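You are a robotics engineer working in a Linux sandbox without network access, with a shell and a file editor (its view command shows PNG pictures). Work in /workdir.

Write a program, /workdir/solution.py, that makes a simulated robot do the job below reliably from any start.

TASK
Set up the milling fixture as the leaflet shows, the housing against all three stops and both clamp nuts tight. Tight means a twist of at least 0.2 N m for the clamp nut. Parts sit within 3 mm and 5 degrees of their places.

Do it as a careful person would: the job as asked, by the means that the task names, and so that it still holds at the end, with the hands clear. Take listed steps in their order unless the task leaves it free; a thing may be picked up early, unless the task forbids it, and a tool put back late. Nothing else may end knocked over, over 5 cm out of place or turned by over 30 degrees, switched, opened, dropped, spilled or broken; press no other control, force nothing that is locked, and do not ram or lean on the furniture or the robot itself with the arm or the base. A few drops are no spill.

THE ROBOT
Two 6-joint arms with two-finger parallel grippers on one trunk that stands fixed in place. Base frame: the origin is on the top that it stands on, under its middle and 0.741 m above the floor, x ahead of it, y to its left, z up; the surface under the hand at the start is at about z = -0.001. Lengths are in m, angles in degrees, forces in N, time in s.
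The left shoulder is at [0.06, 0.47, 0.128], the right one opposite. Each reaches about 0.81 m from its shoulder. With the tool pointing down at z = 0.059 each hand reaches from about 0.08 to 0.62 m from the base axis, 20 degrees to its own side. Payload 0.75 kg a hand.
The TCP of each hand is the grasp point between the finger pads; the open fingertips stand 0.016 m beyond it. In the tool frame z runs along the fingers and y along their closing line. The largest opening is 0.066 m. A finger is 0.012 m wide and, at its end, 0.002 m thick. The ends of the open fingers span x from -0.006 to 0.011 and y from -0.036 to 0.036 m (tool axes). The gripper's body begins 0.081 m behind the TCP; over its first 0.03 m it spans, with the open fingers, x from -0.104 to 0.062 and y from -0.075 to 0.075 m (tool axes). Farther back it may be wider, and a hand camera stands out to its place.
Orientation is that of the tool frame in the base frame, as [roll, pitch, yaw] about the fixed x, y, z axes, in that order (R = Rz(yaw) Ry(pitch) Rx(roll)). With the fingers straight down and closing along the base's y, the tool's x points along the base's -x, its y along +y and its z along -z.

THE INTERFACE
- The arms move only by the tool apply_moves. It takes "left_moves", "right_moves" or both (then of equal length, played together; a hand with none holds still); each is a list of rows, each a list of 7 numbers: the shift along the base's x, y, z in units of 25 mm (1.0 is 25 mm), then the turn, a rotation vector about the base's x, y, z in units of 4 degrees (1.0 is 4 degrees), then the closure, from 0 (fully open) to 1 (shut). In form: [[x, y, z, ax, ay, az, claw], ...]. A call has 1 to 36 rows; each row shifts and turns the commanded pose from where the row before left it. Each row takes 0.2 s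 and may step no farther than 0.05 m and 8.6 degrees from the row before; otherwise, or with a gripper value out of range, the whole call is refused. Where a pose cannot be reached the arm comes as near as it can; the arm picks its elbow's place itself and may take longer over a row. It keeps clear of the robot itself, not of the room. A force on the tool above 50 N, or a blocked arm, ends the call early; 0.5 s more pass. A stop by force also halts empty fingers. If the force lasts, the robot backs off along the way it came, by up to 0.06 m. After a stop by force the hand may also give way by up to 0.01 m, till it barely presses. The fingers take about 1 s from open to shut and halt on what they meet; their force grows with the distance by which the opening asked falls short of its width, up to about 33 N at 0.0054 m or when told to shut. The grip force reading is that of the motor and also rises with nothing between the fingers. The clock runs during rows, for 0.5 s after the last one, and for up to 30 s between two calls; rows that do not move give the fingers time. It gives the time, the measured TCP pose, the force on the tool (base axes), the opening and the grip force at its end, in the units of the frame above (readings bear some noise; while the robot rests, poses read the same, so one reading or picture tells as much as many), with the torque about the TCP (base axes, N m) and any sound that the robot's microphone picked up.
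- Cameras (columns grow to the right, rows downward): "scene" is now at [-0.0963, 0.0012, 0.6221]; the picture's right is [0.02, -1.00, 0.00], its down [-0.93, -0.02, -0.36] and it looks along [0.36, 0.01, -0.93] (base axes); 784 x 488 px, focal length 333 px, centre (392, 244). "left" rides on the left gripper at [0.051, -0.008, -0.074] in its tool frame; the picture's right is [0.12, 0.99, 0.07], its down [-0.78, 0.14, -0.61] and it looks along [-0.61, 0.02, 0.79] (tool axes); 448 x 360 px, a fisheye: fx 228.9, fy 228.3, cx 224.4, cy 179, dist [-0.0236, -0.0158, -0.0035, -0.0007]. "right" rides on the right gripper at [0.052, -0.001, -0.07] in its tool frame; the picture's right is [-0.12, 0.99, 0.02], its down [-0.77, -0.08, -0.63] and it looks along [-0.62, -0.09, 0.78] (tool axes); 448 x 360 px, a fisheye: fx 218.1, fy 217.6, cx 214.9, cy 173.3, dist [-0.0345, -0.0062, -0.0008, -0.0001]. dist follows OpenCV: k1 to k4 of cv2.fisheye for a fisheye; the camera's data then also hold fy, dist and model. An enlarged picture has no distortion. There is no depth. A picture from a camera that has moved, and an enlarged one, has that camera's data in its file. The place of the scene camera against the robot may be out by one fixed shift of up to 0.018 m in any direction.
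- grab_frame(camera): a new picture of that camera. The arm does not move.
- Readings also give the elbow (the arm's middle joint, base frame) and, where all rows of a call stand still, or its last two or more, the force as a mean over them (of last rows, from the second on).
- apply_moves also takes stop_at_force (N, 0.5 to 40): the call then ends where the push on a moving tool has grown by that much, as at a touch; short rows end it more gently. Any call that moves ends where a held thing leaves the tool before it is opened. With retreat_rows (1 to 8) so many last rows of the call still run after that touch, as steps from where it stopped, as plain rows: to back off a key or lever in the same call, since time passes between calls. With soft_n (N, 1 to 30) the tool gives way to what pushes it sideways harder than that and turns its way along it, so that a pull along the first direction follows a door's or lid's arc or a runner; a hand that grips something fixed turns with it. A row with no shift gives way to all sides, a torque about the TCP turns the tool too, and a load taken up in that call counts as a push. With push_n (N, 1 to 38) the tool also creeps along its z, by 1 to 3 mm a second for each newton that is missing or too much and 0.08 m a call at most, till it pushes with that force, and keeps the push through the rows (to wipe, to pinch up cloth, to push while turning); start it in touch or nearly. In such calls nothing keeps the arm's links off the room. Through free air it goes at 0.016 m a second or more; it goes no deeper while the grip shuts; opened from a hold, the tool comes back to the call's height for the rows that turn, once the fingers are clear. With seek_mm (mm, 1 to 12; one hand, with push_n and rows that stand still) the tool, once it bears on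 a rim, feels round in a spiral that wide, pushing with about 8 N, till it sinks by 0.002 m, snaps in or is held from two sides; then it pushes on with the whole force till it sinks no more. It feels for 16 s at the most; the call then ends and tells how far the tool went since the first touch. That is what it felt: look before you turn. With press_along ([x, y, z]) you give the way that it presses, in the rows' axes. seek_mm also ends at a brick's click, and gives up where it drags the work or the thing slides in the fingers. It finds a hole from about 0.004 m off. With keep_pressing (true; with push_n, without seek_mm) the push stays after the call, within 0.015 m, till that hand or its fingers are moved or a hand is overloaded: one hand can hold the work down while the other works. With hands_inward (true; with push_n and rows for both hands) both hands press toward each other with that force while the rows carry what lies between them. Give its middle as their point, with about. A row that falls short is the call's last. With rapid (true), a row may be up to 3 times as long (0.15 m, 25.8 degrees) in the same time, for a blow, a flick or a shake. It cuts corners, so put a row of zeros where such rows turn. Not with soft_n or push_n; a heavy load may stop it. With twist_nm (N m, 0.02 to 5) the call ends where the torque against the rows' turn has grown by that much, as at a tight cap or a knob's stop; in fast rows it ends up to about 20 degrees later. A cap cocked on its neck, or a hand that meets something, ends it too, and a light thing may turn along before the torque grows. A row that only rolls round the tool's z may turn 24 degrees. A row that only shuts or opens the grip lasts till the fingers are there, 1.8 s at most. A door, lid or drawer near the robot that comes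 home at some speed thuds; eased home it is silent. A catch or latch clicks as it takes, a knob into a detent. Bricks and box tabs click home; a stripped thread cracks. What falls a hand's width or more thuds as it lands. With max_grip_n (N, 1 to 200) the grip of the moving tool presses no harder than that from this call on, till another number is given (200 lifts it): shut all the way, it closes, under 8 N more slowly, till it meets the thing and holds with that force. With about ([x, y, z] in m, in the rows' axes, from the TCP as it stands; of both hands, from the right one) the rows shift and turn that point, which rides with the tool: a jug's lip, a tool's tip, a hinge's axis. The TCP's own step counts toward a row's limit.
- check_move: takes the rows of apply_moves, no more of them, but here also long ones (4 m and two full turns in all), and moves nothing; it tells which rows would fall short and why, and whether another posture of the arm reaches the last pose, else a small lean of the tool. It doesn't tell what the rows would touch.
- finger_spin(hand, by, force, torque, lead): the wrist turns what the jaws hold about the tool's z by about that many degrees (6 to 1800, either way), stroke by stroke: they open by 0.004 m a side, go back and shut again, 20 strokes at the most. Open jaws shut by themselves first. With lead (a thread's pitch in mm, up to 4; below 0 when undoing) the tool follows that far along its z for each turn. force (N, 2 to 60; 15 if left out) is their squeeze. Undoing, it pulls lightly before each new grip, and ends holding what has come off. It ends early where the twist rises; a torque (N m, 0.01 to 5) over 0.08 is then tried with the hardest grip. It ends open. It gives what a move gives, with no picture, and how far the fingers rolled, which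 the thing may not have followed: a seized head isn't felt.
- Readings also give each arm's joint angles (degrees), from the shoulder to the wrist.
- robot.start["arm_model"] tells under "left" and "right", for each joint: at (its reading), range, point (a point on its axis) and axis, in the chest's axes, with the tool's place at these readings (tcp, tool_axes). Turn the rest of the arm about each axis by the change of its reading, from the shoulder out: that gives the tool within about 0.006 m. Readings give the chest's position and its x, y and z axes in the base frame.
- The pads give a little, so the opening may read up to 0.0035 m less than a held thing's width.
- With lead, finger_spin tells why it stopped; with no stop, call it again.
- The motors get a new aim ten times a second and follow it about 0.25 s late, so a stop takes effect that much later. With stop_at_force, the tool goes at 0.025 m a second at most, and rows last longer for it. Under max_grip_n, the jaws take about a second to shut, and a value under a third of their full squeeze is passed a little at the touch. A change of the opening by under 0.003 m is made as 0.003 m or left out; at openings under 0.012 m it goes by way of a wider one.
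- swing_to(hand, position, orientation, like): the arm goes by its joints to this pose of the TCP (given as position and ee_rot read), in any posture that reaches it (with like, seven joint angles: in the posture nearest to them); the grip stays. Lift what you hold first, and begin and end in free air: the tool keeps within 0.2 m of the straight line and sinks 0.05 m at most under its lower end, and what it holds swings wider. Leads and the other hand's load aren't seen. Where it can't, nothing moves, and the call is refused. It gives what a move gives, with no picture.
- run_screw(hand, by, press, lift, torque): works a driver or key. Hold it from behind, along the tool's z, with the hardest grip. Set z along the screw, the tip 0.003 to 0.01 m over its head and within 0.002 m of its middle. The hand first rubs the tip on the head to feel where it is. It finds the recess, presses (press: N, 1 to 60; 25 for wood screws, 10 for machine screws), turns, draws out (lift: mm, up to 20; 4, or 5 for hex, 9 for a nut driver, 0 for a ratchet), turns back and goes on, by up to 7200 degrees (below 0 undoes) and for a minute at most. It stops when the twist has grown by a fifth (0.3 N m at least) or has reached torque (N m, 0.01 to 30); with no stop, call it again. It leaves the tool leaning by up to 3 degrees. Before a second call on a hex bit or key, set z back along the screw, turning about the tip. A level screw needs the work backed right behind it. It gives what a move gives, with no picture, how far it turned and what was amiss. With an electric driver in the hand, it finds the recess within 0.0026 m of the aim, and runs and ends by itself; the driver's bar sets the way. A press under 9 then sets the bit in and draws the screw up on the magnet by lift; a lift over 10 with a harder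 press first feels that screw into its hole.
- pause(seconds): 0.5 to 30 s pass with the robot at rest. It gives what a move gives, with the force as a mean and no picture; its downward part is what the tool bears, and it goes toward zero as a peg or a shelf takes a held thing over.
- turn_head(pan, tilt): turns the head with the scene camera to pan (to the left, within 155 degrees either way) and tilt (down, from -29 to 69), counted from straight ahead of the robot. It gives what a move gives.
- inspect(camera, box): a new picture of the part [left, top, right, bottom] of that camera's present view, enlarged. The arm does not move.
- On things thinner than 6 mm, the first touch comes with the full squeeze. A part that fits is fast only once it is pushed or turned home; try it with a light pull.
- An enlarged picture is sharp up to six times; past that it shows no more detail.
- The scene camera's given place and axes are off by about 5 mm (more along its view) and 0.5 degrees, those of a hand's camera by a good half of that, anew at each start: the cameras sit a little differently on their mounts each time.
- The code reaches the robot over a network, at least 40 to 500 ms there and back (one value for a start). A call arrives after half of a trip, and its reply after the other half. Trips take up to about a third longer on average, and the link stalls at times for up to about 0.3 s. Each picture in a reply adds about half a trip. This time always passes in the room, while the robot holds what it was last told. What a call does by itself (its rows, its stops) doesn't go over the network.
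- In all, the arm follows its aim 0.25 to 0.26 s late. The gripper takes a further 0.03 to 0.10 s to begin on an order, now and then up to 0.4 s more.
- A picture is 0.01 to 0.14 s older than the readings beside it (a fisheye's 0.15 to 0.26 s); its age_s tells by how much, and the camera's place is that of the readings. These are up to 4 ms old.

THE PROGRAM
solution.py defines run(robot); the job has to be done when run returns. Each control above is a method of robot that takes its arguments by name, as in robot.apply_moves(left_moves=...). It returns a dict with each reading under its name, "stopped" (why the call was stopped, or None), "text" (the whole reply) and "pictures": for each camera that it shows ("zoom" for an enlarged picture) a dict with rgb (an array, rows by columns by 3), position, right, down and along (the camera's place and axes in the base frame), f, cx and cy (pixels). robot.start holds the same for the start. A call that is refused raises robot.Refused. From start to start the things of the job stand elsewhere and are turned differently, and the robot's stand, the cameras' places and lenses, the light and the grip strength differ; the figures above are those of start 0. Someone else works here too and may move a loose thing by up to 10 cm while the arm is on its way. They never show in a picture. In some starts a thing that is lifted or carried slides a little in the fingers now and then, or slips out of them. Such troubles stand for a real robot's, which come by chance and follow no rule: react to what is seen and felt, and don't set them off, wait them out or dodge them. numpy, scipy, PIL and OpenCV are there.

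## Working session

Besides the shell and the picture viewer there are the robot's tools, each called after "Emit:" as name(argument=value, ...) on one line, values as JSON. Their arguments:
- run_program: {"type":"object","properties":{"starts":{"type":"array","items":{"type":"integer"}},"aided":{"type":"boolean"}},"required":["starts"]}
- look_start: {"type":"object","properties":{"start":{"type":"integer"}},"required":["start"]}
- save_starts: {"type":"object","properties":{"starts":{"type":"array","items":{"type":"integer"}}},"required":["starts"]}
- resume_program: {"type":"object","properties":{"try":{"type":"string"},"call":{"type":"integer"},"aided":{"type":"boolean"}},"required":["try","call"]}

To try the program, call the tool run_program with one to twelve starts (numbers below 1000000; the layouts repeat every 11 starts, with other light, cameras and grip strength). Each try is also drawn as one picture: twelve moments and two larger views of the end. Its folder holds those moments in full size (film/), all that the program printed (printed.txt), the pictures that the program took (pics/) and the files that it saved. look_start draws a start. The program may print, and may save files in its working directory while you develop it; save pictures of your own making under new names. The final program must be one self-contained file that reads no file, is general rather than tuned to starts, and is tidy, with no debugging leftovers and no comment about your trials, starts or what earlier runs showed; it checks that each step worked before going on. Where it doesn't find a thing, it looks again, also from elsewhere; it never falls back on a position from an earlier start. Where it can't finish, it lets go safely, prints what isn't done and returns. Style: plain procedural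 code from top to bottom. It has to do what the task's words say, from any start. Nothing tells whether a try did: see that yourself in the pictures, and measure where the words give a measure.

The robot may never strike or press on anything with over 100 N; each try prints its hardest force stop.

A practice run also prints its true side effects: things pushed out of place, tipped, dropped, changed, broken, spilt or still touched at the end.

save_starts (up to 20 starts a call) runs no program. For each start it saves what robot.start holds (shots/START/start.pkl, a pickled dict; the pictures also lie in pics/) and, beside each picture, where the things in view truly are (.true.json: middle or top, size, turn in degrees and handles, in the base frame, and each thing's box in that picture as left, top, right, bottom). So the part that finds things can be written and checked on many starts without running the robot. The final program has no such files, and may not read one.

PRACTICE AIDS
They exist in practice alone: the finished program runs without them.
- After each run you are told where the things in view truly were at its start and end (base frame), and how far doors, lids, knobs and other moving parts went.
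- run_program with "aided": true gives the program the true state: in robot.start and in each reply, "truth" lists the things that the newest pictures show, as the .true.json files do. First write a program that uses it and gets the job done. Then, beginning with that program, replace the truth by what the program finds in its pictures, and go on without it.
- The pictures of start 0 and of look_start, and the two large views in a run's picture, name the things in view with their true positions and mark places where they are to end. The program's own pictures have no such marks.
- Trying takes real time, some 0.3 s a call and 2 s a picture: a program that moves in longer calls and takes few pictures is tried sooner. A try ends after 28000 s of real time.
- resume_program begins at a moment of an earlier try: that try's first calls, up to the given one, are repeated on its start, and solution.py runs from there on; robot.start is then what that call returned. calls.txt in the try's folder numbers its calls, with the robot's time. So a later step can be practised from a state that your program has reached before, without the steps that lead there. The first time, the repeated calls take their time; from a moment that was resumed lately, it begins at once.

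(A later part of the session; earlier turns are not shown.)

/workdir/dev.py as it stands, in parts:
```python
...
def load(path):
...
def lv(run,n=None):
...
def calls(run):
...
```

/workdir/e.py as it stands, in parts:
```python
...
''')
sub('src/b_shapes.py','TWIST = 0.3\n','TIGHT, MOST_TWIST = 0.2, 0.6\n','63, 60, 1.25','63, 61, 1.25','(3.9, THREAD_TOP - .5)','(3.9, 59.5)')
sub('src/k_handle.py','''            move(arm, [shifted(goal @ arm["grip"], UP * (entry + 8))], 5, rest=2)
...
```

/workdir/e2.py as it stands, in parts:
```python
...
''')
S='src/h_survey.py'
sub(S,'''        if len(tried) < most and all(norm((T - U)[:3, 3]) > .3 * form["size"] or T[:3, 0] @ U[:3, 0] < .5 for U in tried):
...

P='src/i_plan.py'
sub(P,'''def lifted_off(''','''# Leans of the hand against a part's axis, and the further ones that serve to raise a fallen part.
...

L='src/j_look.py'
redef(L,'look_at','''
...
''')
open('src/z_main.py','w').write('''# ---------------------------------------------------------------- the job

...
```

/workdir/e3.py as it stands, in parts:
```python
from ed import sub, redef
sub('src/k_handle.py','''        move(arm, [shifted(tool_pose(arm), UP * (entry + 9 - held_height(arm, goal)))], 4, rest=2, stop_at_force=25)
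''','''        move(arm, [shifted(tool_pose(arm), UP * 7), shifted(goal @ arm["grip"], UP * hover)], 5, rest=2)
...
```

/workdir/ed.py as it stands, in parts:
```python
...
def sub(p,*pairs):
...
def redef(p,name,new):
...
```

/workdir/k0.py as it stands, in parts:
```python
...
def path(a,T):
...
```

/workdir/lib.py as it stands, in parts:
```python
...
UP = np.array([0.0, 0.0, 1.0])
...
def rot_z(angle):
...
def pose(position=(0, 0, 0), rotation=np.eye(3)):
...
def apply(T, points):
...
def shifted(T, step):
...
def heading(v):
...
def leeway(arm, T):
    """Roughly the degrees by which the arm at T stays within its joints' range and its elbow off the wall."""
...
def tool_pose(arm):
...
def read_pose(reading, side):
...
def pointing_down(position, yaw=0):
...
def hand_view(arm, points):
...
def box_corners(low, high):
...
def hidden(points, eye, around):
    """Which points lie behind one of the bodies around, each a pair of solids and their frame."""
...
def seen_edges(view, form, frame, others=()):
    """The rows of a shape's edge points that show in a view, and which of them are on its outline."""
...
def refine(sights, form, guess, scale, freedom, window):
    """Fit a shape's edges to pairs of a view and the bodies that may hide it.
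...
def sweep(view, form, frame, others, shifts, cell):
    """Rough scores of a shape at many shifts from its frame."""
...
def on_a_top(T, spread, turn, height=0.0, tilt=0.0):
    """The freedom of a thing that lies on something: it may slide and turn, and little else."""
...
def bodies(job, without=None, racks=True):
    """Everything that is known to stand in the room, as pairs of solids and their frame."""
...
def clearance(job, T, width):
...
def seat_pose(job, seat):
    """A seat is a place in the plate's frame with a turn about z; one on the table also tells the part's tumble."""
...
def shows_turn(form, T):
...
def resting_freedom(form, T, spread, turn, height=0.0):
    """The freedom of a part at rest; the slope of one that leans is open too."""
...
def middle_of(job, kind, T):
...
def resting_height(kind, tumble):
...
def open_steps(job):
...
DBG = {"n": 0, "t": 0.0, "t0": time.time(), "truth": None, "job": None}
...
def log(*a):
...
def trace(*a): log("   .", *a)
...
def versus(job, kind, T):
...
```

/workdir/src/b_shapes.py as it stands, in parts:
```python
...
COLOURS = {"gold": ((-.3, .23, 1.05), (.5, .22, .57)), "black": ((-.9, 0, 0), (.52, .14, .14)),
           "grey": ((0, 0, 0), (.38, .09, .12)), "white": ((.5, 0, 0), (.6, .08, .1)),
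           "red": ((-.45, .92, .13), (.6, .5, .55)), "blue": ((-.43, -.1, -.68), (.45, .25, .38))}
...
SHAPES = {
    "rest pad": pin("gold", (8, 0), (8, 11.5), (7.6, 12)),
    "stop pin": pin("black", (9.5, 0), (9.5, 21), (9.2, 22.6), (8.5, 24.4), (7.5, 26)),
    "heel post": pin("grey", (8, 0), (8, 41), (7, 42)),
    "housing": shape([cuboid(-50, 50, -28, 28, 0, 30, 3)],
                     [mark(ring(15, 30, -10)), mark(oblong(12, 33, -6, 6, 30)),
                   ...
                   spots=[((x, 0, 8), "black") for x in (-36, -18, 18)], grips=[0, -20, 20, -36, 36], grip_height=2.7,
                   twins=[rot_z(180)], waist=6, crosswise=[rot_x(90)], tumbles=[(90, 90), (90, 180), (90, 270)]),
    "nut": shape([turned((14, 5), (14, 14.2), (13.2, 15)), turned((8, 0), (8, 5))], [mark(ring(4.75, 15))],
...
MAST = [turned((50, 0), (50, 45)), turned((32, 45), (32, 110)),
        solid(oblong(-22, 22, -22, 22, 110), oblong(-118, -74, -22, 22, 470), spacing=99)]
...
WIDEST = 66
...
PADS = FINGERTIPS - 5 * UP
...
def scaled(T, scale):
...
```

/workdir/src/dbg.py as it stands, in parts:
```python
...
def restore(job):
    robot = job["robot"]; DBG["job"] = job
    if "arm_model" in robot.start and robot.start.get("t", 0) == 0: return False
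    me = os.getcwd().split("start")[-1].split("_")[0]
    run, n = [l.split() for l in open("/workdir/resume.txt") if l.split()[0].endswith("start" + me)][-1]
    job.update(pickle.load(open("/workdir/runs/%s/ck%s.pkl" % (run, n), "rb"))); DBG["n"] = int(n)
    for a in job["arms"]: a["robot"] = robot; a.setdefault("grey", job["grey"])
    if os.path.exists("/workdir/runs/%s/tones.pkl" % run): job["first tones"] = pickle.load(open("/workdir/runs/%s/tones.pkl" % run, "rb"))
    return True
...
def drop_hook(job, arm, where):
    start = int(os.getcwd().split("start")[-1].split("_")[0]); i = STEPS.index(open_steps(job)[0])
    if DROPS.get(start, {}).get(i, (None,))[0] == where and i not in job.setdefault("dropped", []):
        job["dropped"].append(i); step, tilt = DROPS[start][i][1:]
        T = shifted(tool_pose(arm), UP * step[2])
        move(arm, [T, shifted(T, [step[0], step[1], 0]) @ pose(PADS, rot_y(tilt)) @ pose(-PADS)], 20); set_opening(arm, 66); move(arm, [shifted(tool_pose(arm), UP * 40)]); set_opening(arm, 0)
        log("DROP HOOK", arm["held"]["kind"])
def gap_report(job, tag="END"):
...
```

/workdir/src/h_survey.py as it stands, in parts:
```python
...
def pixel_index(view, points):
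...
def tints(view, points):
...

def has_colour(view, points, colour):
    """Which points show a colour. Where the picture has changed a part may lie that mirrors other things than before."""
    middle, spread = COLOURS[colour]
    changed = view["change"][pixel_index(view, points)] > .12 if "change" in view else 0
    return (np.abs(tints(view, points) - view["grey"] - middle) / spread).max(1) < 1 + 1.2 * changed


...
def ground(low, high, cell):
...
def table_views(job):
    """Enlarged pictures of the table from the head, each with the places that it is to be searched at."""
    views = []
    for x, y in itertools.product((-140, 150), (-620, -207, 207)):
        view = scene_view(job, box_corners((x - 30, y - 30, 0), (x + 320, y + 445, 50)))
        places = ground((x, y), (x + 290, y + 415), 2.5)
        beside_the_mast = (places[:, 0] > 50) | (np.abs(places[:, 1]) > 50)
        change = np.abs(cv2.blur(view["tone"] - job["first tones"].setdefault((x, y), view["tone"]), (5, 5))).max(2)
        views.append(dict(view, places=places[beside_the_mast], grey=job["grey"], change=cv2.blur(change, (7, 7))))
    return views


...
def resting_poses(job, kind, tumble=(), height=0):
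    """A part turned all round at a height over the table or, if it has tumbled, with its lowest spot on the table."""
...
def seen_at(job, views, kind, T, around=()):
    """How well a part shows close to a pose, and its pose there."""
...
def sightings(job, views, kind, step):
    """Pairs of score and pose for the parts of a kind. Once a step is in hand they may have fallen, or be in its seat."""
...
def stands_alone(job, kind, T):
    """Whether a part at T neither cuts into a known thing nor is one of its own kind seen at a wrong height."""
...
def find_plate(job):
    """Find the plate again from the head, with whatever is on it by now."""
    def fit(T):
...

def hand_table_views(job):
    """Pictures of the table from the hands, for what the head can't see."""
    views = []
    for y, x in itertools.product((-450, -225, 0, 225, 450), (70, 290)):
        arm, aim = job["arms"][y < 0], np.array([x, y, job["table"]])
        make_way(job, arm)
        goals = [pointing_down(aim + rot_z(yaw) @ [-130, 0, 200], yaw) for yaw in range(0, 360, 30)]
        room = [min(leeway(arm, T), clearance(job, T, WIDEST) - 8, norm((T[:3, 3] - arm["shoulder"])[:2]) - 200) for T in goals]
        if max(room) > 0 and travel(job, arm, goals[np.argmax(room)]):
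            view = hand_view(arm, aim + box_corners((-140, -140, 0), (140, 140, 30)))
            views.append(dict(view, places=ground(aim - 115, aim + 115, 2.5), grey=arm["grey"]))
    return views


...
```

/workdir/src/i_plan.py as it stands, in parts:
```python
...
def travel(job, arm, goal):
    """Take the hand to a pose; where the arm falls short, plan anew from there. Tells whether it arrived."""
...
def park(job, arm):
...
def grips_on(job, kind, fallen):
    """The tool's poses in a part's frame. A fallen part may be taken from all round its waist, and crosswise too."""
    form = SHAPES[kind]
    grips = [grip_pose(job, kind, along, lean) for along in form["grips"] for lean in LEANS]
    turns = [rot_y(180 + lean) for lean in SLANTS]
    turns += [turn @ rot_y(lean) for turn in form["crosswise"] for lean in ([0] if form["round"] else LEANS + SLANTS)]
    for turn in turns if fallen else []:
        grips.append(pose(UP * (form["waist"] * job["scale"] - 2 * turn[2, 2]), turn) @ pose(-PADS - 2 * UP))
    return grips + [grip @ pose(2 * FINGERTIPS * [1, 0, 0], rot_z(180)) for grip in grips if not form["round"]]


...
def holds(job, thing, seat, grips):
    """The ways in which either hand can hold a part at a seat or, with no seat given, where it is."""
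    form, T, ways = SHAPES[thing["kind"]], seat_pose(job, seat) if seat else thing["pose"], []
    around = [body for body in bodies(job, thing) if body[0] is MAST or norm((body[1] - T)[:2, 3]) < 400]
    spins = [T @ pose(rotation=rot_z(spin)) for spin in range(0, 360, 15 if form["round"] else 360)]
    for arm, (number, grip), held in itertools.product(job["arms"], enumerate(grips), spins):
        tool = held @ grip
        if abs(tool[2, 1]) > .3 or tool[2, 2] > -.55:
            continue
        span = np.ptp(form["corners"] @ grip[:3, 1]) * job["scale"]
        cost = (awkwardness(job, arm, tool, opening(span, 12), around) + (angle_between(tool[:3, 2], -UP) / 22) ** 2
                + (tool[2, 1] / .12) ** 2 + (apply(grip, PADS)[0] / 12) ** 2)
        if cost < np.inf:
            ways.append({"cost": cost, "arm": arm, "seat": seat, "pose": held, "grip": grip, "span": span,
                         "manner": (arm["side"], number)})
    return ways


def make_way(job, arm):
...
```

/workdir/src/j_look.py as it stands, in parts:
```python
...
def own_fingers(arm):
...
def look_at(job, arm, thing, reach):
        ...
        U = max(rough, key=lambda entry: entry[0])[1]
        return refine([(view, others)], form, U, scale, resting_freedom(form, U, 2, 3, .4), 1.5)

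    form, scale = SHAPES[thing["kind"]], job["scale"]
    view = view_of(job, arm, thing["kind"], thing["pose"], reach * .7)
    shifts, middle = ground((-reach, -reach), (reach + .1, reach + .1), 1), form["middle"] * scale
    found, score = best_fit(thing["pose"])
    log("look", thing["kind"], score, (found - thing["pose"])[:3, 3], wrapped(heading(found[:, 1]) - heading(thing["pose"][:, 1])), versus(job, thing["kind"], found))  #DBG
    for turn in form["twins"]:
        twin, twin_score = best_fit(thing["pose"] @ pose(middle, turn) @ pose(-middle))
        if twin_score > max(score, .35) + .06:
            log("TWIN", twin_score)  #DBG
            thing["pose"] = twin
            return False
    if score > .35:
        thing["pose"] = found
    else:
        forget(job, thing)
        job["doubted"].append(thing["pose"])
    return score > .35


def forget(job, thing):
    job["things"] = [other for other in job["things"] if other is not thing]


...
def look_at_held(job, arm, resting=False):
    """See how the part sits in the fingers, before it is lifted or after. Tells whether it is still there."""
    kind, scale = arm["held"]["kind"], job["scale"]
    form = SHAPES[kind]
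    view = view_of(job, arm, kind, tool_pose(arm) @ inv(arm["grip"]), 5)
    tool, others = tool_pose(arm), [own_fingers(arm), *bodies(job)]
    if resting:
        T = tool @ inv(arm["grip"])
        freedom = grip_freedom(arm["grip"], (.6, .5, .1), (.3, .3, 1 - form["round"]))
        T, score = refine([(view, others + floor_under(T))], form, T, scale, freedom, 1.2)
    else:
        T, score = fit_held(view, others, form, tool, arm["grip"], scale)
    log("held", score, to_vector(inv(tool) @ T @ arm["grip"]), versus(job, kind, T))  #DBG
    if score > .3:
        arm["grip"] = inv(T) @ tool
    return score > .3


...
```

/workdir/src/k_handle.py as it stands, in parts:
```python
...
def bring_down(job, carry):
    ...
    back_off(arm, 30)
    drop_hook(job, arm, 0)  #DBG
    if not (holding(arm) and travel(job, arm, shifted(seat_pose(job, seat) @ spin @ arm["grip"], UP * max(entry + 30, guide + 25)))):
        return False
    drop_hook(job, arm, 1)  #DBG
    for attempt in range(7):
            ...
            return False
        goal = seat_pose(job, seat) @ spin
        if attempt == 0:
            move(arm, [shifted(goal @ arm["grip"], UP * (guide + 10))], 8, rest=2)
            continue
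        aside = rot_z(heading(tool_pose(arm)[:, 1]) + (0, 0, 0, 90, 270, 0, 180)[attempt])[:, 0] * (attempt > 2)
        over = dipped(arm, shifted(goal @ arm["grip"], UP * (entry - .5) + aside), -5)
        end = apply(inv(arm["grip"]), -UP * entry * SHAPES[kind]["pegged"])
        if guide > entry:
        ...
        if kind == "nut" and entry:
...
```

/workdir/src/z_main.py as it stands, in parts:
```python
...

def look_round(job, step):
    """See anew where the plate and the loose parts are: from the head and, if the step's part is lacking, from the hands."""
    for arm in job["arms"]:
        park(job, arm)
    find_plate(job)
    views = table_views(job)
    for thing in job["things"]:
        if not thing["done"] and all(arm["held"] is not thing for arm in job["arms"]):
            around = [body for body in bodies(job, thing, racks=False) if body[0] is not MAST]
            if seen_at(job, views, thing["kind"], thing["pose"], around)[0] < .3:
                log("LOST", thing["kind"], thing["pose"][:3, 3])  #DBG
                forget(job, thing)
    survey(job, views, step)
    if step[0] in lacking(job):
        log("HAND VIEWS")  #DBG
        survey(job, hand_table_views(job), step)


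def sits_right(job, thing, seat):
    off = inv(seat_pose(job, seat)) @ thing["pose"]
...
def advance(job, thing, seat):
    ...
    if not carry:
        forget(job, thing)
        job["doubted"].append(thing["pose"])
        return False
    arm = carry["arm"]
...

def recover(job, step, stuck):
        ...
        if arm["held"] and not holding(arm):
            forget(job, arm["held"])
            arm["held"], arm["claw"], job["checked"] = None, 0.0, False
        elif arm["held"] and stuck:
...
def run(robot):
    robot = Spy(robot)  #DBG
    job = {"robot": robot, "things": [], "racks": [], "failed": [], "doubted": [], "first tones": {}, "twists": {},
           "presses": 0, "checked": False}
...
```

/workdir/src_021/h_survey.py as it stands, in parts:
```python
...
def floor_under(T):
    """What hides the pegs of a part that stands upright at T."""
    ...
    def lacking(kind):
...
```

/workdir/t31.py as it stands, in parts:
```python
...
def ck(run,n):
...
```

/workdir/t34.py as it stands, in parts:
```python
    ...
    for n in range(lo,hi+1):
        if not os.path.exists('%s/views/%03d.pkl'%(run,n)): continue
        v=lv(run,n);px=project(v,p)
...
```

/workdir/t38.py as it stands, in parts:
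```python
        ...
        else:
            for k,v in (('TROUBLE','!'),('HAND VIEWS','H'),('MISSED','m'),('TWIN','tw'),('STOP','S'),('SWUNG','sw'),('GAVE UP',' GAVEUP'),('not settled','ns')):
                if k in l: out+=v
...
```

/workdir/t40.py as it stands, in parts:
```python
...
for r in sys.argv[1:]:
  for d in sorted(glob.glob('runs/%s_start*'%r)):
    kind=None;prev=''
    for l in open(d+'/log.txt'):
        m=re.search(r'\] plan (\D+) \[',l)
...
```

```bash
cd /workdir && cp -r src src_030
cat > e1.py <<'E'
from ed import sub, redef
h='src/h_survey.py'
redef(h,'has_colour','''
def changed(view, points):
    """Which points look otherwise than at the start."""
    return view["change"][pixel_index(view, points)] > .12 if "change" in view else np.zeros(len(points))


def has_colour(view, points, colour):
    """Which points show a colour. Where the picture has changed a part may lie that mirrors other things than before."""
    middle, spread = COLOURS[colour]
    return (np.abs(tints(view, points) - view["grey"] - middle) / spread).max(1) < 1 + 1.2 * changed(view, points)
''')
redef(h,'search','''
def distinct(entries, apart, most):
    """The best of entries that begin with a score and a pose, without those that are much the same as a better one."""
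    chosen = []
    for score, T, *rest in sorted(entries, key=lambda entry: -entry[0]):
        if len(chosen) < most and all(norm((T - U)[:3, 3]) > apart or (T * U)[:3, :3].sum() < 2.5 for _, U, *_ in chosen):
            chosen.append((score, T, *rest))
    return chosen


def search(job, views, kind, rests, around, cell=2.5, most=8):
    """Pairs of score and pose for a shape in one of the poses that it can rest in. What is new in a picture counts more."""
    form, scale = SHAPES[kind], job["scale"]
    rough, found = [], []
    for view in views:
        free = view["places"][~hidden(view["places"] + UP * middle_of(job, kind, rests[0]), view["pose"][:3, 3], around)]
        for rest in rests:
            places = free
            for spot, colour in form["spots"]:
                places = places[has_colour(view, places + apply(scaled(rest, scale), spot), colour)]
            patches = places[:, :2] // (60 * cell) @ [100, 1]
            for near in (places[patches == patch] for patch in np.unique(patches)):
                frame, new = shifted(rest, near.mean(0)), .15 * changed(view, near + middle_of(job, kind, rest))
                scores = new + sweep(view, form, scaled(frame, scale), floor_under(frame), near - near.mean(0), cell)
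                rough += [(scores[i], shifted(rest, near[i]), view, new[i]) for i in np.argsort(-scores)[:40] if scores[i] > .15]
    for _, T, view, new in distinct(rough, .3 * form["size"], most):
        T, score = refine([(view, floor_under(T) + around)], form, T, scale, resting_freedom(form, T, 2 * cell, 5), 1.5 * cell)
        found.append((score + new, T))
    return found
''')
sub(h,'< 2.5 for _, U','< 2 for _, U')
redef(h,'survey','''
def watch(job, aim, distance, sides):
    """Take the nearer hand to look at a spot on a slant, from the easiest of some sides. Gives that arm, or None."""
    arm = job["arms"][int(aim[1] < 0)]
    make_way(job, arm)
    arm["claw"] = 0.0
    goals = [pointing_down(aim + rot_z(side) @ [-.55, 0, .84] * distance, side) for side in sides]
    room = [min(leeway(arm, T), clearance(job, T, WIDEST) - 8, norm((T[:3, 3] - arm["shoulder"])[:2]) - 180) for T in goals]
    return arm if max(room) > 0 and travel(job, arm, goals[np.argmax(room)]) else None


def best_pose(job, kind, middle, sights):
    """Of all poses that a part can rest in near a place, the one that explains most edges in the views, with its score."""
    form, scale = SHAPES[kind], job["scale"]
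    shifts = np.mgrid[-20:21:2.5, -20:21:2.5, -25:26:2.5].reshape(3, -1).T
    rough, fits = [], []
    for tumble in [(), *form["tumbles"]]:
        lowest, finds = resting_height(kind, tumble) * scale + job["table"] - 2, []
        for rest in resting_poses(job, kind, tumble):
            T = shifted(rest, middle - middle_of(job, kind, rest))
            steps = shifts[shifts[:, 2] + T[2, 3] > min(lowest, T[2, 3] + 20)]
            scores = sum(sweep(view, form, scaled(T, scale), others[:1] + floor_under(T), steps, 2.5) for view, others in sights)
            finds += [(scores[i], shifted(T, steps[i])) for i in np.argsort(-scores)[:30]]
        rough += distinct(finds, 6, 3)
    for _, T in rough:
        T = refine(sights, form, T, scale, on_a_top(T, 3, 5 * shows_turn(form, T), 3, 6), 3)[0]
        scores = [refine([sight], form, T, scale, np.eye(6)[:, :3] * .5, 1)[1] for sight in sights]
        counts = [len(seen_edges(view, form, scaled(T, scale), others)[0]) + 1 for view, others in sights]
        fits.append((np.dot(np.subtract(scores, .35), counts), np.average(scores, weights=counts), T))
    for m, s, T in sorted(fits, key=lambda fit: -fit[0])[:3]: trace("fit", m, s, middle_of(job, kind, T), "up", T[2, :3], versus(job, kind, T))  #DBG
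    return max(fits, key=lambda fit: fit[0])[1:]


def examine(job, kind, middle):
    """Look at a place from two sides with a hand. Gives the score and the pose of a part there."""
    sights, sides, reach = [], np.arange(0, 360, 30), np.full(3, SHAPES[kind]["size"] / 3 + 18)
    for _ in range(2):
        arm = watch(job, middle, 110, sides)
        if arm:
            sights.append((hand_view(arm, box_corners(middle - reach, middle + reach)), [own_fingers(arm), *bodies(job)]))
            sides = heading(-tool_pose(arm)[:, 0]) + np.array([-120, 120, -90, 90, -150, 150, -60, 60])
    log("EXAMINE", kind, middle, [view["id"] for view, _ in sights], versus(job, kind, pose(middle - SHAPES[kind]["middle"] * job["scale"])))  #DBG
    return best_pose(job, kind, middle, sights) if sights else (0, pose(middle))


def survey(job, views, step=None):
    """Add the lacking parts to the known things, the likeliest first. Once a step is in hand, each is examined first."""
    found, examined = [], []
    for kind in lacking(job):
        for score, T in sightings(job, views, kind, step):
            found.append((score - min(.2, norm((T - job["last seen"].get(kind, T))[:2, 3]) / 1500), score, kind, T))
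    for rank, score, kind, T in sorted(found, key=lambda entry: -entry[0]):
        middle = middle_of(job, kind, T)
        if stands_alone(job, kind, T) and score > .27: trace("survey", kind, score, T[:3, 3], rank, "up", T[2, :3], kind in lacking(job), versus(job, kind, T))  #DBG
        if score < .3 or kind not in lacking(job) or not stands_alone(job, kind, T):
            continue
        if step:
            if len(examined) > 7 or any(other == kind and norm(middle - place) < 18 for other, place in examined):
                continue
            examined.append((kind, middle))
            score, T = examine(job, kind, middle)
        if not step or score > .5 and stands_alone(job, kind, T):
            job["things"].append({"kind": kind, "pose": T, "seat": None, "done": False, "meant for": step and step[1],
                                  "examined": bool(step)})
''')
redef(h,'hand_table_views','''
def hand_table_views(job):
    """Pictures of the table from the hands, for what the head can't see."""
    views = []
    for y, x in itertools.product((-450, -225, 0, 225, 450), (70, 290)):
        aim = np.array([x, y, job["table"]])
        arm = watch(job, aim, 240, range(0, 360, 30))
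        if arm:
            view = hand_view(arm, aim + box_corners((-140, -140, 0), (140, 140, 30)))
            views.append(dict(view, places=ground(aim - 115, aim + 115, 2.5), grey=arm["grey"]))
    return views
''')
j='src/j_look.py'
sub(j,'''    for turn in form["twins"]:''','''    for turn in [] if thing["examined"] else form["twins"]:''',
'''            thing["pose"] = twin
            return False
    if score > .35:
        thing["pose"] = found
    else:
        forget(job, thing)
        job["doubted"].append(thing["pose"])
    return score > .35
''','''            score = 0
    if score > .38:
        thing["pose"] = found
    else:
        forget(job, thing)
    return score > .38
''','''def forget(job, thing):
''','''def forget(job, thing):
    job["last seen"][thing["kind"]] = thing["pose"]
''')
z='src/z_main.py'
sub(z,'''        job["doubted"].append(thing["pose"])
''','','"doubted": []','"last seen": {}',
'''            forget(job, arm["held"])
''','''            arm["held"]["pose"] = tool_pose(arm)
            forget(job, arm["held"])
''')
redef(z,'look_round','''
def look_round(job, step):
    """See anew where the plate and the loose parts are: from the head and, if the step's part is lacking, from the hands."""
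    for arm in job["arms"]:
        park(job, arm)
    find_plate(job)
    if any(arm["held"] for arm in job["arms"]):
        return
    views = table_views(job)
    for thing in job["things"]:
        around = [body for body in bodies(job, thing, racks=False) if body[0] is not MAST]
        if not thing["done"] and (thing["meant for"] == step[1] or seen_at(job, views, thing["kind"], thing["pose"], around)[0] < .3):
            log("LOST", thing["kind"], thing["pose"][:3, 3])  #DBG
            forget(job, thing)
    survey(job, views, step)
    if step[0] in lacking(job):
        log("HAND VIEWS")  #DBG
        survey(job, hand_table_views(job), step)
''')
i='src/i_plan.py'
sub(i,'''        grips.append(pose(UP * (form["waist"] * job["scale"] - 2 * turn[2, 2]), turn) @ pose(-PADS - 2 * UP))
''','''        height = form["middle"][2] if abs(turn[2, 1]) > .5 else form["waist"]
        grips.append(pose(UP * (height * job["scale"] - 2 * turn[2, 2]), turn) @ pose(-PADS - 2 * UP))
''','''+ (apply(grip, PADS)[0] / 12) ** 2)''','''+ (apply(grip, PADS)[0] / 12) ** 2 + 6 * abs(grip[2, 1]))''')
sub('src/b_shapes.py','tumbles=[(90, 90), (90, 180), (90, 270)]','tumbles=[(90, 90), (90, 180), (90, 270), (180, 0)]')
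E
python3 e1.py && grep -n '"leaflet", "pose"' src/*.py && cat build.py
```

```text
src/h_survey.py:229:        job["things"] = [{"kind": "leaflet", "pose": T, "seat": None, "done": True}]
import sys,glob,re
final='--final' in sys.argv
extra=[a for a in sys.argv[1:] if not a.startswith('--')]
files=sorted(f for f in glob.glob('/workdir/src/?_*.py'))
text='\n\n'.join(open(f).read() for f in files)
if final: text=''.join(l for l in text.splitlines(True) if not l.rstrip().endswith('#DBG'))
else: text+='\n\n'+open('/workdir/src/dbg.py').read()
open('/workdir/lib.py','w').write(text) if not final else None
for e in extra: text+='\n\n'+open(e).read()
compile(text,'solution.py','exec')
open('/workdir/solution.py','w').write(text)
```

```bash
cd /workdir && cat > e1.py <<'E'
from ed import sub, redef
h='src/h_survey.py'
sub(h,'''@ [-.55, 0, .84] * distance, side) for side in sides]
    room = [min(leeway''','''@ [-.55, 0, .84] * (distance + more), side) for more in (0, 50) for side in sides]
    room = [min(5, leeway''','score > .5 and stands','score > .47 and stands')
sub('src/k_handle.py','''        goal = seat_pose(job, seat) @ spin
        if attempt == 0:
''','''        goal = seat_pose(job, seat) @ spin
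        if leeway(arm, goal @ arm["grip"]) < -4 or clearance(job, goal @ arm["grip"], arm["width"]) < -3:
            log("STOP swung too far", leeway(arm, goal @ arm["grip"]), clearance(job, goal @ arm["grip"], arm["width"]))  #DBG
            return False
        if attempt == 0:
''')
sub('src/j_look.py','''    if score > .3:
        arm["grip"] = inv(T) @ tool
    return score > .3
''','''    if score > .38:
        arm["grip"] = inv(T) @ tool
    return score > .38
''')
sub('src/dbg.py','''    for a in job["arms"]: a["robot"]''','''    job.setdefault("last seen", {}); [t.setdefault("examined", False) for t in job["things"]]
    for a in job["arms"]: a["robot"]''')
E
python3 e1.py && python3 build.py x9.py && python3 chk.py; cat > t41.py <<'E'
# offline candidates ranking for all drops in a run (examine stubbed)
from t31 import *
import re,time
lib.trace=lib.log=lambda *a:None
for d in sorted(glob.glob('runs/%s_start*'%sys.argv[1])):
    run=d[5:];C=calls(d)
    n0=min(int(os.path.basename(f)[2:-4]) for f in glob.glob(d+'/ck*'))
    cks=sorted(int(os.path.basename(f)[2:-4]) for f in glob.glob(d+'/ck*'))
    for l in open(d+'/log.txt'):
        if 'GAVE UP' in l: break
        if 'DROP HOOK' not in l or 'housing' in l: continue
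        n=int(l.split()[0][1:]);kind=l.split('HOOK ')[1].strip();c=min(k for k in cks if k>n)
        vs=[k for k in range(n,c+1) if os.path.exists('%s/views/%03d.pkl'%(d,k))][1:7]
        J=ck(run,c);J['first tones']=pickle.load(open(d+'/tones.pkl','rb'));V=[lv(d,k) for k in vs];J['things']=V[0]['job']['things']
        rep=[r for r in C if r[0]==n][0][3];side=[k for k in [r for r in C if r[0]==n][0][2] if 'moves' in k][0][:-6]
        J['last seen']={kind:read_pose(rep,side)}
        lib.DBG['truth']=[r for r in C if r[0]>vs[-1] and r[3].get('truth')][0][3]['truth']
        it=iter(V);lib.scene_view=lambda *a:next(it);out=[]
        def ex(job,k,m):
            out.append(k[:4]+versus(job,k,pose(m-SHAPES[k]['middle']*job['scale'])).split(' tilt')[0][4:].replace('  ',' '));return 0,pose(m)
        lib.examine=ex;t0=time.time()
        survey(J,table_views(J),open_steps(J)[0]);print(run[9:],n,'%.0fs'%(time.time()-t0),len(out),*out[:3],flush=True)
E
timeout 550 python3 t41.py 030
```

```text
solid shadows {'sides', 'i'}
cuboid shadows {'z0', 'z1'}
enlarge shadows {'i'}
edge_maps shadows {'i'}
search shadows {'i'}
watch shadows {'sides'}
best_pose shadows {'i'}
examine shadows {'sides'}
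look_at unused {'twin'}
restore shadows {'run'}
final_report unused {'score'}
drop_hook shadows {'i'}
tighten unused {'carry', 'nut', 'job'}
unused globals {'_'}
long lines [1577, 1792, 1916, 1922, 1932, 1941, 1945, 1949, 1958, 1972, 1974, 1977, 1979, 1986]
10 91 11s 4 rest[ 3.3 -0. -0.5] rest[-8.1 -8.7 20.8] rest[ 26.7 -19.1 -7.3]
4 95 11s 3 rest[-6.4 0.8 -1.5] rest[-14.3 24.4 -1.4] rest[ 4.6 -41.2 -15.4]
4 171 11s 6 rest[ 1.5 5.5 -0.9] rest[ 65.7 57.1 -21.4] rest[ 62.8 102.4 -21.4]
6 91 17s 3 rest[-12.9 -6.7 20.4] rest[-2.  2.1 -0.9] rest[17.9 16. -7.8]
6 179 17s 5 rest[-1.3 1.6 -0.6] rest[ 38.3 -33.8 -16.8] rest[21.7 12.6 -5.4]
6 267 17s 6 rest[ 13.9 -226.6 -14.8] rest[-3.2 3.3 -0.6] rest[ 17.1 -181.4 -14.8]
6 331 24s 6 stop[-17.1 -4.3 20.8] stop[-0.9 3. -0.5] stop[ 11.8 -12.8 -0.3]
6 597 24s 7 stop[ 1.2 3. -0.6] stop[ 12.3 -0.6 -14.6] stop[ 10.1 64.3 -14.3]
6 632 26s 7 stop[-12.  -4.3 13.7] stop[-31.2 -17.3 28.2] stop[-2.9 50.5 -0.5]
6 764 22s 8 heel[-9.3 9.4 13.1] heel[-30.7 23.7 17.9] heel[-27.6 17.4 20.1]
7 95 29s 2 rest[-0.2 1.9 0.1] rest[ -5.4 -15.1 -4.4]
7 162 29s 6 rest[ 0.2 1.4 -1.1] rest[157.3 -1. -15.1] rest[172.6 -44.5 -15.1]
7 331 29s 7 rest[-8.3 -3.5 12.2] rest[149.2  5.  -2.1] rest[164.9 -39.1 -2.1]
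8 94 10s 2 rest[-1.7 1.2 -2.3] rest[-8.5 34. -1.3]
8 153 11s 5 rest[ 7.6 -45.5 -17.1] rest[-1.1 2.6 -1.1] rest[ 84.2  9.9 -29.1]
9 90 11s 4 rest[ 1.1 -3.5 0.9] rest[ 57.  63.6 -23.5] rest[57. 37.8 -9.7]
9 153 11s 5 rest[-1.6 -7.4 13.3] rest[-159.5  4.8  -0.5] rest[-158.9 -21.2  13.3]
9 696 12s 5 rest[-0.8 -1.8 0.9] rest[-34.4 54.2 -23.5] rest[ 62.8 -282.3 -10.5]
9 786 20s 8 stop[-4.4 -7.7 12.8] stop[ 11.3 -41. -11. ] stop[-2.1 24.2 10. ]
9 952 22s 8 stop[-4. -5.7 12.8] stop[ 11.4 -40.8 -11. ] stop[16.  1.9 10. ]
9 1314 21s 8 stop[ 1.5 0.4 -2.5] stop[-55.1 -18.5 -27. ] stop[-62.9  9.7 -21.2]
9 1493 23s 8 heel[-4.6 -3.4 12.8] heel[-32.9 102.2 -20.4] heel[-9.2 28.  0.8]
9 1659 23s 8 heel[-2.4 -1.7 0.9] heel[-54.4 -52.4 -33.1] heel[-59.9 -8.1 -33.9]
9 1766 34s 8 sett[-11.3  3.1 13. ] sett[ 8.8 -10.3 13. ] sett[-29.8 16.7 28.3]
```

Emit:
run_program(starts=[4,6,7,8,9,10], aided=true)

```text
start 4: the program ran to its end; ended at 3380 s after 1604 calls; force stops 0; side effects: fixture pad was dropped, not set down; picture: runs/031_start4/film.png
truly, at the start (base frame, m): fixture plate middle [0.201, 0.024, 0.039], turned -89.0 degrees; rest pad middle [0.166, 0.323, 0.017], turned 16.0 degrees; rest pad middle [0.169, 0.277, 0.017], turned -39.0 degrees; rest pad middle [0.172, 0.23, 0.017], turned 39.0 degrees; stop pin middle [0.306, -0.14, 0.024], turned -2.0 degrees; stop pin middle [0.306, -0.186, 0.024], turned -20.0 degrees; stop pin middle [0.302, 0.335, 0.024], turned 51.0 degrees; heel post middle [0.301, 0.242, 0.031], turned 88.0 degrees; heel post middle [0.302, 0.288, 0.031], turned 37.0 degrees; setting block middle [0.307, -0.252, 0.025], turned 90.0 degrees; bearing housing middle [0.186, -0.242, 0.013], turned -59.0 degrees; strap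 clamp middle [0.009, -0.196, 0.005], turned -84.0 degrees; strap clamp middle [0.085, -0.224, 0.005], turned -98.0 degrees; clamp nut middle [0.033, 0.267, 0.006], turned -80.0 degrees; clamp nut middle [0.027, 0.173, 0.006], turned -53.0 degrees; leaflet middle [0.493, 0.078, 0.133], turned -96.0 degrees
truly, at the end (base frame, m): 
Not done: the strap at (-82, 0) mm on the plate.
Not done: the strap at (82, 0) mm on the plate.
Not done: the nut at (-82, 0) mm on the plate.
Not done: the nut at (82, 0) mm on the plate.

start 6: the program ran to its end; ended at 3922 s after 1664 calls; force stops 0; side effects: fixture heel was dropped, not set down; fixture strap was dropped, not set down; fixture work was dropped, not set down; picture: runs/031_start6/film.png
truly, at the start (base frame, m): fixture plate middle [0.209, -0.04, 0.045], turned -84.0 degrees; rest pad middle [0.148, 0.27, 0.02], turned -76.0 degrees; rest pad middle [0.181, 0.228, 0.02], turned 142.0 degrees; rest pad middle [0.213, 0.186, 0.02], turned 120.0 degrees; stop pin middle [0.317, 0.28, 0.028], turned -25.0 degrees; stop pin middle [0.322, 0.227, 0.028], turned 53.0 degrees; stop pin middle [0.327, 0.174, 0.028], turned 173.0 degrees; heel post middle [0.381, -0.225, 0.036], turned 82.0 degrees; heel post middle [0.387, -0.278, 0.036], turned 54.0 degrees; setting block middle [0.395, -0.353, 0.029], turned 96.0 degrees; bearing housing middle [0.305, -0.32, 0.015], turned -78.0 degrees; strap clamp middle [0.189, -0.3, 0.006], turned -103.0 degrees; strap clamp middle [0.212, -0.42, 0.006], turned -29.0 degrees; clamp nut middle [0.036, 0.19, 0.007], turned -98.0 degrees; clamp nut middle [0.071, 0.116, 0.007], turned -106.0 degrees; stop block middle [0.322, 0.227, 0.01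], turned -85.0 degrees
truly, at the end (base frame, m):

start 7: the program ran to its end; ended at 4038 s after 1929 calls; force stops 0; side effects: fixture stop was dropped, not set down; fixture heel was dropped, not set down; fixture stop was dropped, not set down; fixture nut was dropped, not set down; picture: runs/031_start7/film.png
truly, at the start (base frame, m): fixture plate middle [0.193, -0.095, 0.035], turned -90.0 degrees; rest pad middle [0.342, 0.198, 0.013], turned -14.0 degrees; rest pad middle [0.178, 0.245, 0.013], turned 45.0 degrees; rest pad middle [0.195, 0.2, 0.013], turned 0.0 degrees; stop pin middle [0.359, 0.153, 0.02], turned -19.0 degrees; stop pin middle [0.323, -0.364, 0.02], turned 107.0 degrees; stop pin middle [0.161, 0.29, 0.02], turned 120.0 degrees; heel post middle [0.325, 0.243, 0.028], turned -64.0 degrees; heel post middle [0.317, -0.411, 0.028], turned 65.0 degrees; setting block middle [0.308, -0.478, 0.021], turned 82.0 degrees; bearing housing middle [0.143, -0.316, 0.009], turned -63.0 degrees; strap clamp middle [-0.005, -0.21, 0.0], turned -63.0 degrees; strap clamp middle [0.185, -0.518, 0.0], turned -85.0 degrees; clamp nut middle [0.052, 0.187, 0.002], turned -54.0 degrees; clamp nut middle [0.116, 0.099, 0.002], turned -62.0 degrees; heel block middle [0.315, -0.431, 0.004], turned -98.0 degrees
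truly, at the end (base frame, m): fixture plate middle [0.192, -0.095, 0.035], turned -90.0 degrees; rest pad middle [0.192, -0.131, 0.015], turned -179.0 degrees; stop pin middle [0.229, -0.062, 0.022], turned 16.0 degrees; stop pin middle [0.229, -0.128, 0.022], turned 61.0 degrees; stop pin middle [0.173, -0.036, 0.022], turned -124.0 degrees; heel post middle [0.193, 0.019, 0.03], turned -121.0 degrees; heel post middle [0.487, -0.431, 0.002], turned 168.0 degrees; setting block middle [0.146, -0.173, 0.023], turned -90.0 degrees; bearing housing middle [0.193, -0.093, 0.042], turned -90.0 degrees; strap clamp middle [0.193, -0.015, 0.062], turned -90.0 degrees; strap clamp middle [0.192, -0.174, 0.059], turned 89.0 degrees; clamp nut middle [0.058, 0.248, 0.002], turned 61.0 degrees; clamp nut middle [0.193, -0.016, 0.081], turned 43.0 degrees; heel block middle [0.309, -0.432, 0.004], turned -97.0 degrees; pad block middle [0.177, 0.246, 0.004], turned -70.0 degrees; stop block middle [0.34, 0.201, 0.004], turned -69.0 degrees

start 8: the program ran to its end; ended at 3103 s after 1555 calls; force stops 0; side effects: none; picture: runs/031_start8/film.png
truly, at the start (base frame, m): fixture plate middle [0.199, 0.017, 0.036], turned -89.0 degrees; rest pad middle [0.169, 0.354, 0.011], turned -8.0 degrees; rest pad middle [0.171, 0.301, 0.011], turned -26.0 degrees; rest pad middle [0.173, 0.248, 0.011], turned -5.0 degrees; stop pin middle [0.297, 0.394, 0.019], turned -50.0 degrees; stop pin middle [0.284, 0.343, 0.019], turned -175.0 degrees; stop pin middle [0.271, 0.291, 0.019], turned -60.0 degrees; heel post middle [0.324, -0.201, 0.027], turned -71.0 degrees; heel post middle [0.324, -0.254, 0.027], turned -36.0 degrees; setting block middle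 [0.325, -0.328, 0.02], turned 91.0 degrees; bearing housing middle [0.18, -0.214, 0.007], turned -121.0 degrees; strap clamp middle [0.018, -0.157, -0.003], turned -98.0 degrees; strap clamp middle [0.112, -0.313, -0.003], turned -119.0 degrees; clamp nut middle [0.018, 0.167, -0.001], turned -59.0 degrees; clamp nut middle [0.075, 0.173, -0.001], turned -82.0 degrees; leaflet middle [0.518, 0.058, 0.122], turned -86.0 degrees
truly, at the end (base frame, m): fixture plate middle [0.199, 0.017, 0.036], turned -89.0 degrees; rest pad middle [0.179, 0.058, 0.014], turned 88.0 degrees; rest pad middle [0.217, 0.058, 0.014], turned -123.0 degrees; rest pad middle [0.258, 0.252, -0.001], turned 48.0 degrees; stop pin middle [0.175, 0.081, 0.021], turned 56.0 degrees; stop pin middle [0.239, 0.054, 0.021], turned -162.0 degrees; stop pin middle [0.24, -0.018, 0.021], turned 105.0 degrees; heel post middle [0.197, 0.143, 0.029], turned 36.0 degrees; heel post middle [0.201, -0.108, 0.029], turned -135.0 degrees; setting block middle [0.149, -0.07, 0.022], turned -89.0 degrees; bearing housing middle [0.199, 0.016, 0.038], turned -89.0 degrees; strap clamp middle [0.197, 0.105, 0.066], turned -89.0 degrees; strap clamp middle [0.2, -0.07, 0.063], turned 91.0 degrees; clamp nut middle [0.018, 0.167, -0.001], turned -59.0 degrees; clamp nut middle [0.075, 0.173, -0.001], turned -82.0 degrees; stop block middle [0.28, 0.345, 0.001], turned -104.0 degrees
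Not done: the strap at (82, 0) mm on the plate.
Not done: the nut at (-82, 0) mm on the plate.
Not done: the nut at (82, 0) mm on the plate.

start 9: the program ran to its end; ended at 3449 s after 1491 calls; force stops 0; side effects: fixture strap was dropped, not set down; picture: runs/031_start9/film.png
truly, at the start (base frame, m): fixture plate middle [0.145, -0.011, 0.034], turned -82.0 degrees; rest pad middle [0.306, -0.136, 0.013], turned -110.0 degrees; rest pad middle [0.066, 0.305, 0.013], turned -172.0 degrees; rest pad middle [0.219, 0.295, 0.013], turned -59.0 degrees; stop pin middle [0.078, 0.213, 0.019], turned 15.0 degrees; stop pin middle [0.194, 0.256, 0.019], turned -73.0 degrees; stop pin middle [0.072, 0.259, 0.019], turned 145.0 degrees; heel post middle [0.169, 0.217, 0.027], turned -9.0 degrees; heel post middle [0.31, -0.182, 0.027], turned 5.0 degrees; setting block middle [0.316, -0.247, 0.02], turned 95.0 degrees; bearing housing middle [0.199, -0.308, 0.008], turned -72.0 degrees; strap clamp middle [0.1, -0.275, 0.0], turned -60.0 degrees; strap clamp middle [0.0, -0.312, 0.0], turned -72.0 degrees; clamp nut middle [-0.074, 0.098, 0.002], turned -72.0 degrees; clamp nut middle [0.065, 0.137, 0.002], turned -125.0 degrees; leaflet middle [0.451, -0.016, 0.136], turned -85.0 degrees
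truly, at the end (base frame, m): 
Not done: the strap at (82, 0) mm on the plate.
Not done: the nut at (-82, 0) mm on the plate.
Not done: the nut at (82, 0) mm on the plate.

start 10: the program ran to its end; ended at 3220 s after 1481 calls; force stops 0; side effects: none; picture: runs/031_start10/film.png
truly, at the start (base frame, m): fixture plate middle [0.186, 0.007, 0.038], turned -84.0 degrees; rest pad middle [0.199, 0.319, 0.014], turned 22.0 degrees; rest pad middle [0.204, 0.266, 0.014], turned -56.0 degrees; rest pad middle [0.208, 0.213, 0.014], turned -10.0 degrees; stop pin middle [0.303, 0.255, 0.021], turned -115.0 degrees; stop pin middle [0.308, 0.202, 0.021], turned -76.0 degrees; stop pin middle [0.313, 0.149, 0.021], turned -87.0 degrees; heel post middle [0.35, -0.209, 0.03], turned -38.0 degrees; heel post middle [0.354, -0.262, 0.03], turned -29.0 degrees; setting block middle [0.36, -0.337, 0.022], turned 95.0 degrees; bearing housing middle [0.264, -0.282, 0.009], turned -100.0 degrees; strap clamp middle [0.02, -0.241, -0.001], turned -103.0 degrees; strap clamp middle [0.251, -0.404, -0.001], turned -89.0 degrees; clamp nut middle [0.07, 0.271, 0.001], turned -93.0 degrees; clamp nut middle [-0.041, 0.179, 0.001], turned -99.0 degrees; leaflet middle [0.505, -0.001, 0.117], turned -86.0 degrees
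truly, at the end (base frame, m): fixture plate middle [0.186, 0.007, 0.038], turned -84.0 degrees; rest pad middle [0.163, 0.045, 0.016], turned -38.0 degrees; rest pad middle [0.201, 0.049, 0.016], turned 147.0 degrees; rest pad middle [0.191, -0.034, 0.016], turned -37.0 degrees; stop pin middle [0.158, 0.068, 0.023], turned 152.0 degrees; stop pin middle [0.223, 0.047, 0.023], turned -18.0 degrees; stop pin middle [0.23, -0.025, 0.023], turned -62.0 degrees; heel post middle [0.173, 0.132, 0.032], turned 17.0 degrees; heel post middle [0.199, -0.118, 0.032], turned 30.0 degrees; setting block middle [0.145, -0.086, 0.024], turned -83.0 degrees; bearing housing middle [0.187, 0.008, 0.045], turned -84.0 degrees; strap clamp middle [0.177, 0.094, 0.067], turned -84.0 degrees; strap clamp middle [0.196, -0.08, 0.067], turned 96.0 degrees; clamp nut middle [0.074, 0.234, 0.001], turned 106.0 degrees; clamp nut middle [0.177, 0.094, 0.09], turned 150.0 degrees; heel block middle [0.355, -0.284, 0.004], turned -85.0 degrees
```

```bash
cd /workdir && sed -i "s/('HAND VIEWS','H'),/('HAND VIEWS','H'),('EXAMINE','e'),/; s/<=.35/<=.38/" t38.py && python3 t38.py 031 | cut -c1-150
```

```text
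10 91  rest :!e P0. P0. P1.
10 190  rest :!e P1. P1.
10 261  rest :!e P0. P0. P1.
10 355  stop :!e P1. P1.
10 422  stop :!e P1. P1.
10 489  stop :!e P0. P0. P1.
10 587  housi:!e P1. blind!e P1. P1.
10 678  heel :!e P1. P1.
10 750  heel :!e P1. P1.
10 819  setti:!e P-0. P1. P1.
10 910  strap:!e P1. P1.
10 985  strap:!e P1. P1. P1. P1. P1.
10 1103  nut :!eeeeeeeHee P1. P1. P1. P1.!eeeeeHee!eeeeeeHee!eeeeeHeeee GAVEUP
4 95  rest :!e P0. P0. P1.
4 196  rest :!e NP2!e NP2!e NP2!e NP2!e NP2!e NP2!e NP0!e NP2!e NP0!e NP0!e NP2!e GAVEUP P1.
4 422  rest :!e NP90!e NP90!e NP91!e NP91!e NP89!e NP89!e NP90!e NP91!e NP89!e NP91!e NP91!e GAVEUP P1.
4 625  stop :!e P0. P0. P1.
4 720  stop :!e P1. P1.
4 793  stop :!e P1. P1.
4 867  housi:!e P1. blind!e P1. P1.
4 968  heel :!e P0. P0. P1.
4 1064  heel :!e P1. P1.
4 1128 SLIP:
4 1132  setti:!e P1.m P1.
4 1213  strap:!e P1. P1.
4 1286  strap:!e P1.nsm P1. blind!e P1. blind!eee P1. NP0!e NP0!e NP0!e NP0!e NP0!e NP0!e NP0!e NP0!e NP0!e NP0!e GAVEUP
6 93  rest :!e P0.3m P1.
6 165  rest :!e P1. P1.
6 227  rest :!e P-0. P1.
6 298  stop :!e P-0. P0. P1.
6 395  stop :!e P-0.m P1.
6 467  stop :!e P1. P1.
6 536  housi:!e P1. P1.
6 602  heel :!e P1. P1.
6 673  heel :!e NP0!e NP0!e NP0!e NP0!e NP0!e NP0!e NP0!e NP0!e NP0!e NP0!e NP0!e GAVEUP P1.
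6 868  setti:!e P-0. P1. P1.
6 962  strap:!e P1. P1.
6 1028  strap:!e P-1. P0. blind!ee P1. P1. P1. P1. P1.
6 1233  nut :!eeeeeeeHeeeee P1. P1. P1. P1.!eeeeeeHeeee!eeeeeeHeeee!eeeeeeeHeeee GAVEUP
7 93  rest :!e P1. P1.
7 160  rest :!e P1. P1.
7 230  rest :!e P0. P0. P1.
7 336  stop :!e P0. P1.
7 406  stop :!e P-0. P0. P1.
7 510  stop :!e P-0.6 P0.mmmmm P1.
7 661  housi:!e P1. P1.
7 736  heel :!e P1. P1.
7 806  heel :!eeeeeeeeHee!eeeeeeeeHee!eeeeeeeeHeee!eeeeeeeeHe GAVEUP P1.
7 1187  setti:!e P1. P1.
7 1255  strap:!e P1. NP0!e P1.
7 1347  strap:!e P-1. P-1.sw P0. P1. P1. P1. P1.
7 1520  nut :!eeeeeHeeee P1. P1. P1. P1.mm!eeeeeeeHeeee!eeeeeeHee!eeeeeeHeee GAVEUP
8 93  rest :!e P-0. P0. P1.
8 188  rest :!e P-0.m P1.
8 268  rest :!e NP0!e NP0!e NP0!e NP0!e NP0!e NP0!e NP0!e NP0!e NP0!e NP0!e NP0!e GAVEUP P1.
8 466  stop :!e P1. P1.
8 537  stop :!e P-0. P0. P1.
8 639  stop :!e P-0.4 P0. P1.
8 735  housi:!e P1. blind!ee P1. blind!e P1. P1.
8 884  heel :!e P-0.4 P0. P1.
8 983  heel :!e P-0. P1.
8 1055  setti:!e P-0. P0. P1. P1.
8 1179  strap:!e P1. P1.
8 1252  strap:!e P1. P1. P1. P1. blind!ee NP0!ee NP0!ee NP0!eee NP0!eee NP0!ee NP0!ee NP0!eee NP0!e NP0!e GAVEUP
9 92  rest :!e P0.2 P0. P1.
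9 185  rest :!e P1. P1.
9 252  rest :!e P-0. P0. P1.
9 342  stop :!ee P1.m P1.
9 434  stop :!e P1. P1.
9 506  stop :!e P-0.sw P0.m P1.
9 609  housi:!e P1. P1.
9 692  heel :!e P1.! P1.!e P1.mns P1.
9 822  heel :!e P-0. P1.
9 893  setti:!eeeeeHee!eeeeeeHee!eeeeeeHe!eeeeeeeHe GAVEUP P1.
9 1197  strap:!e P1. P1.
9 1273  strap:!eeeeee NP0!e NP0!e NP0!e NP0!e NP0!e NP0!e NP0!e NP0!e NP0!e NP0!e NP0!e GAVEUP
```

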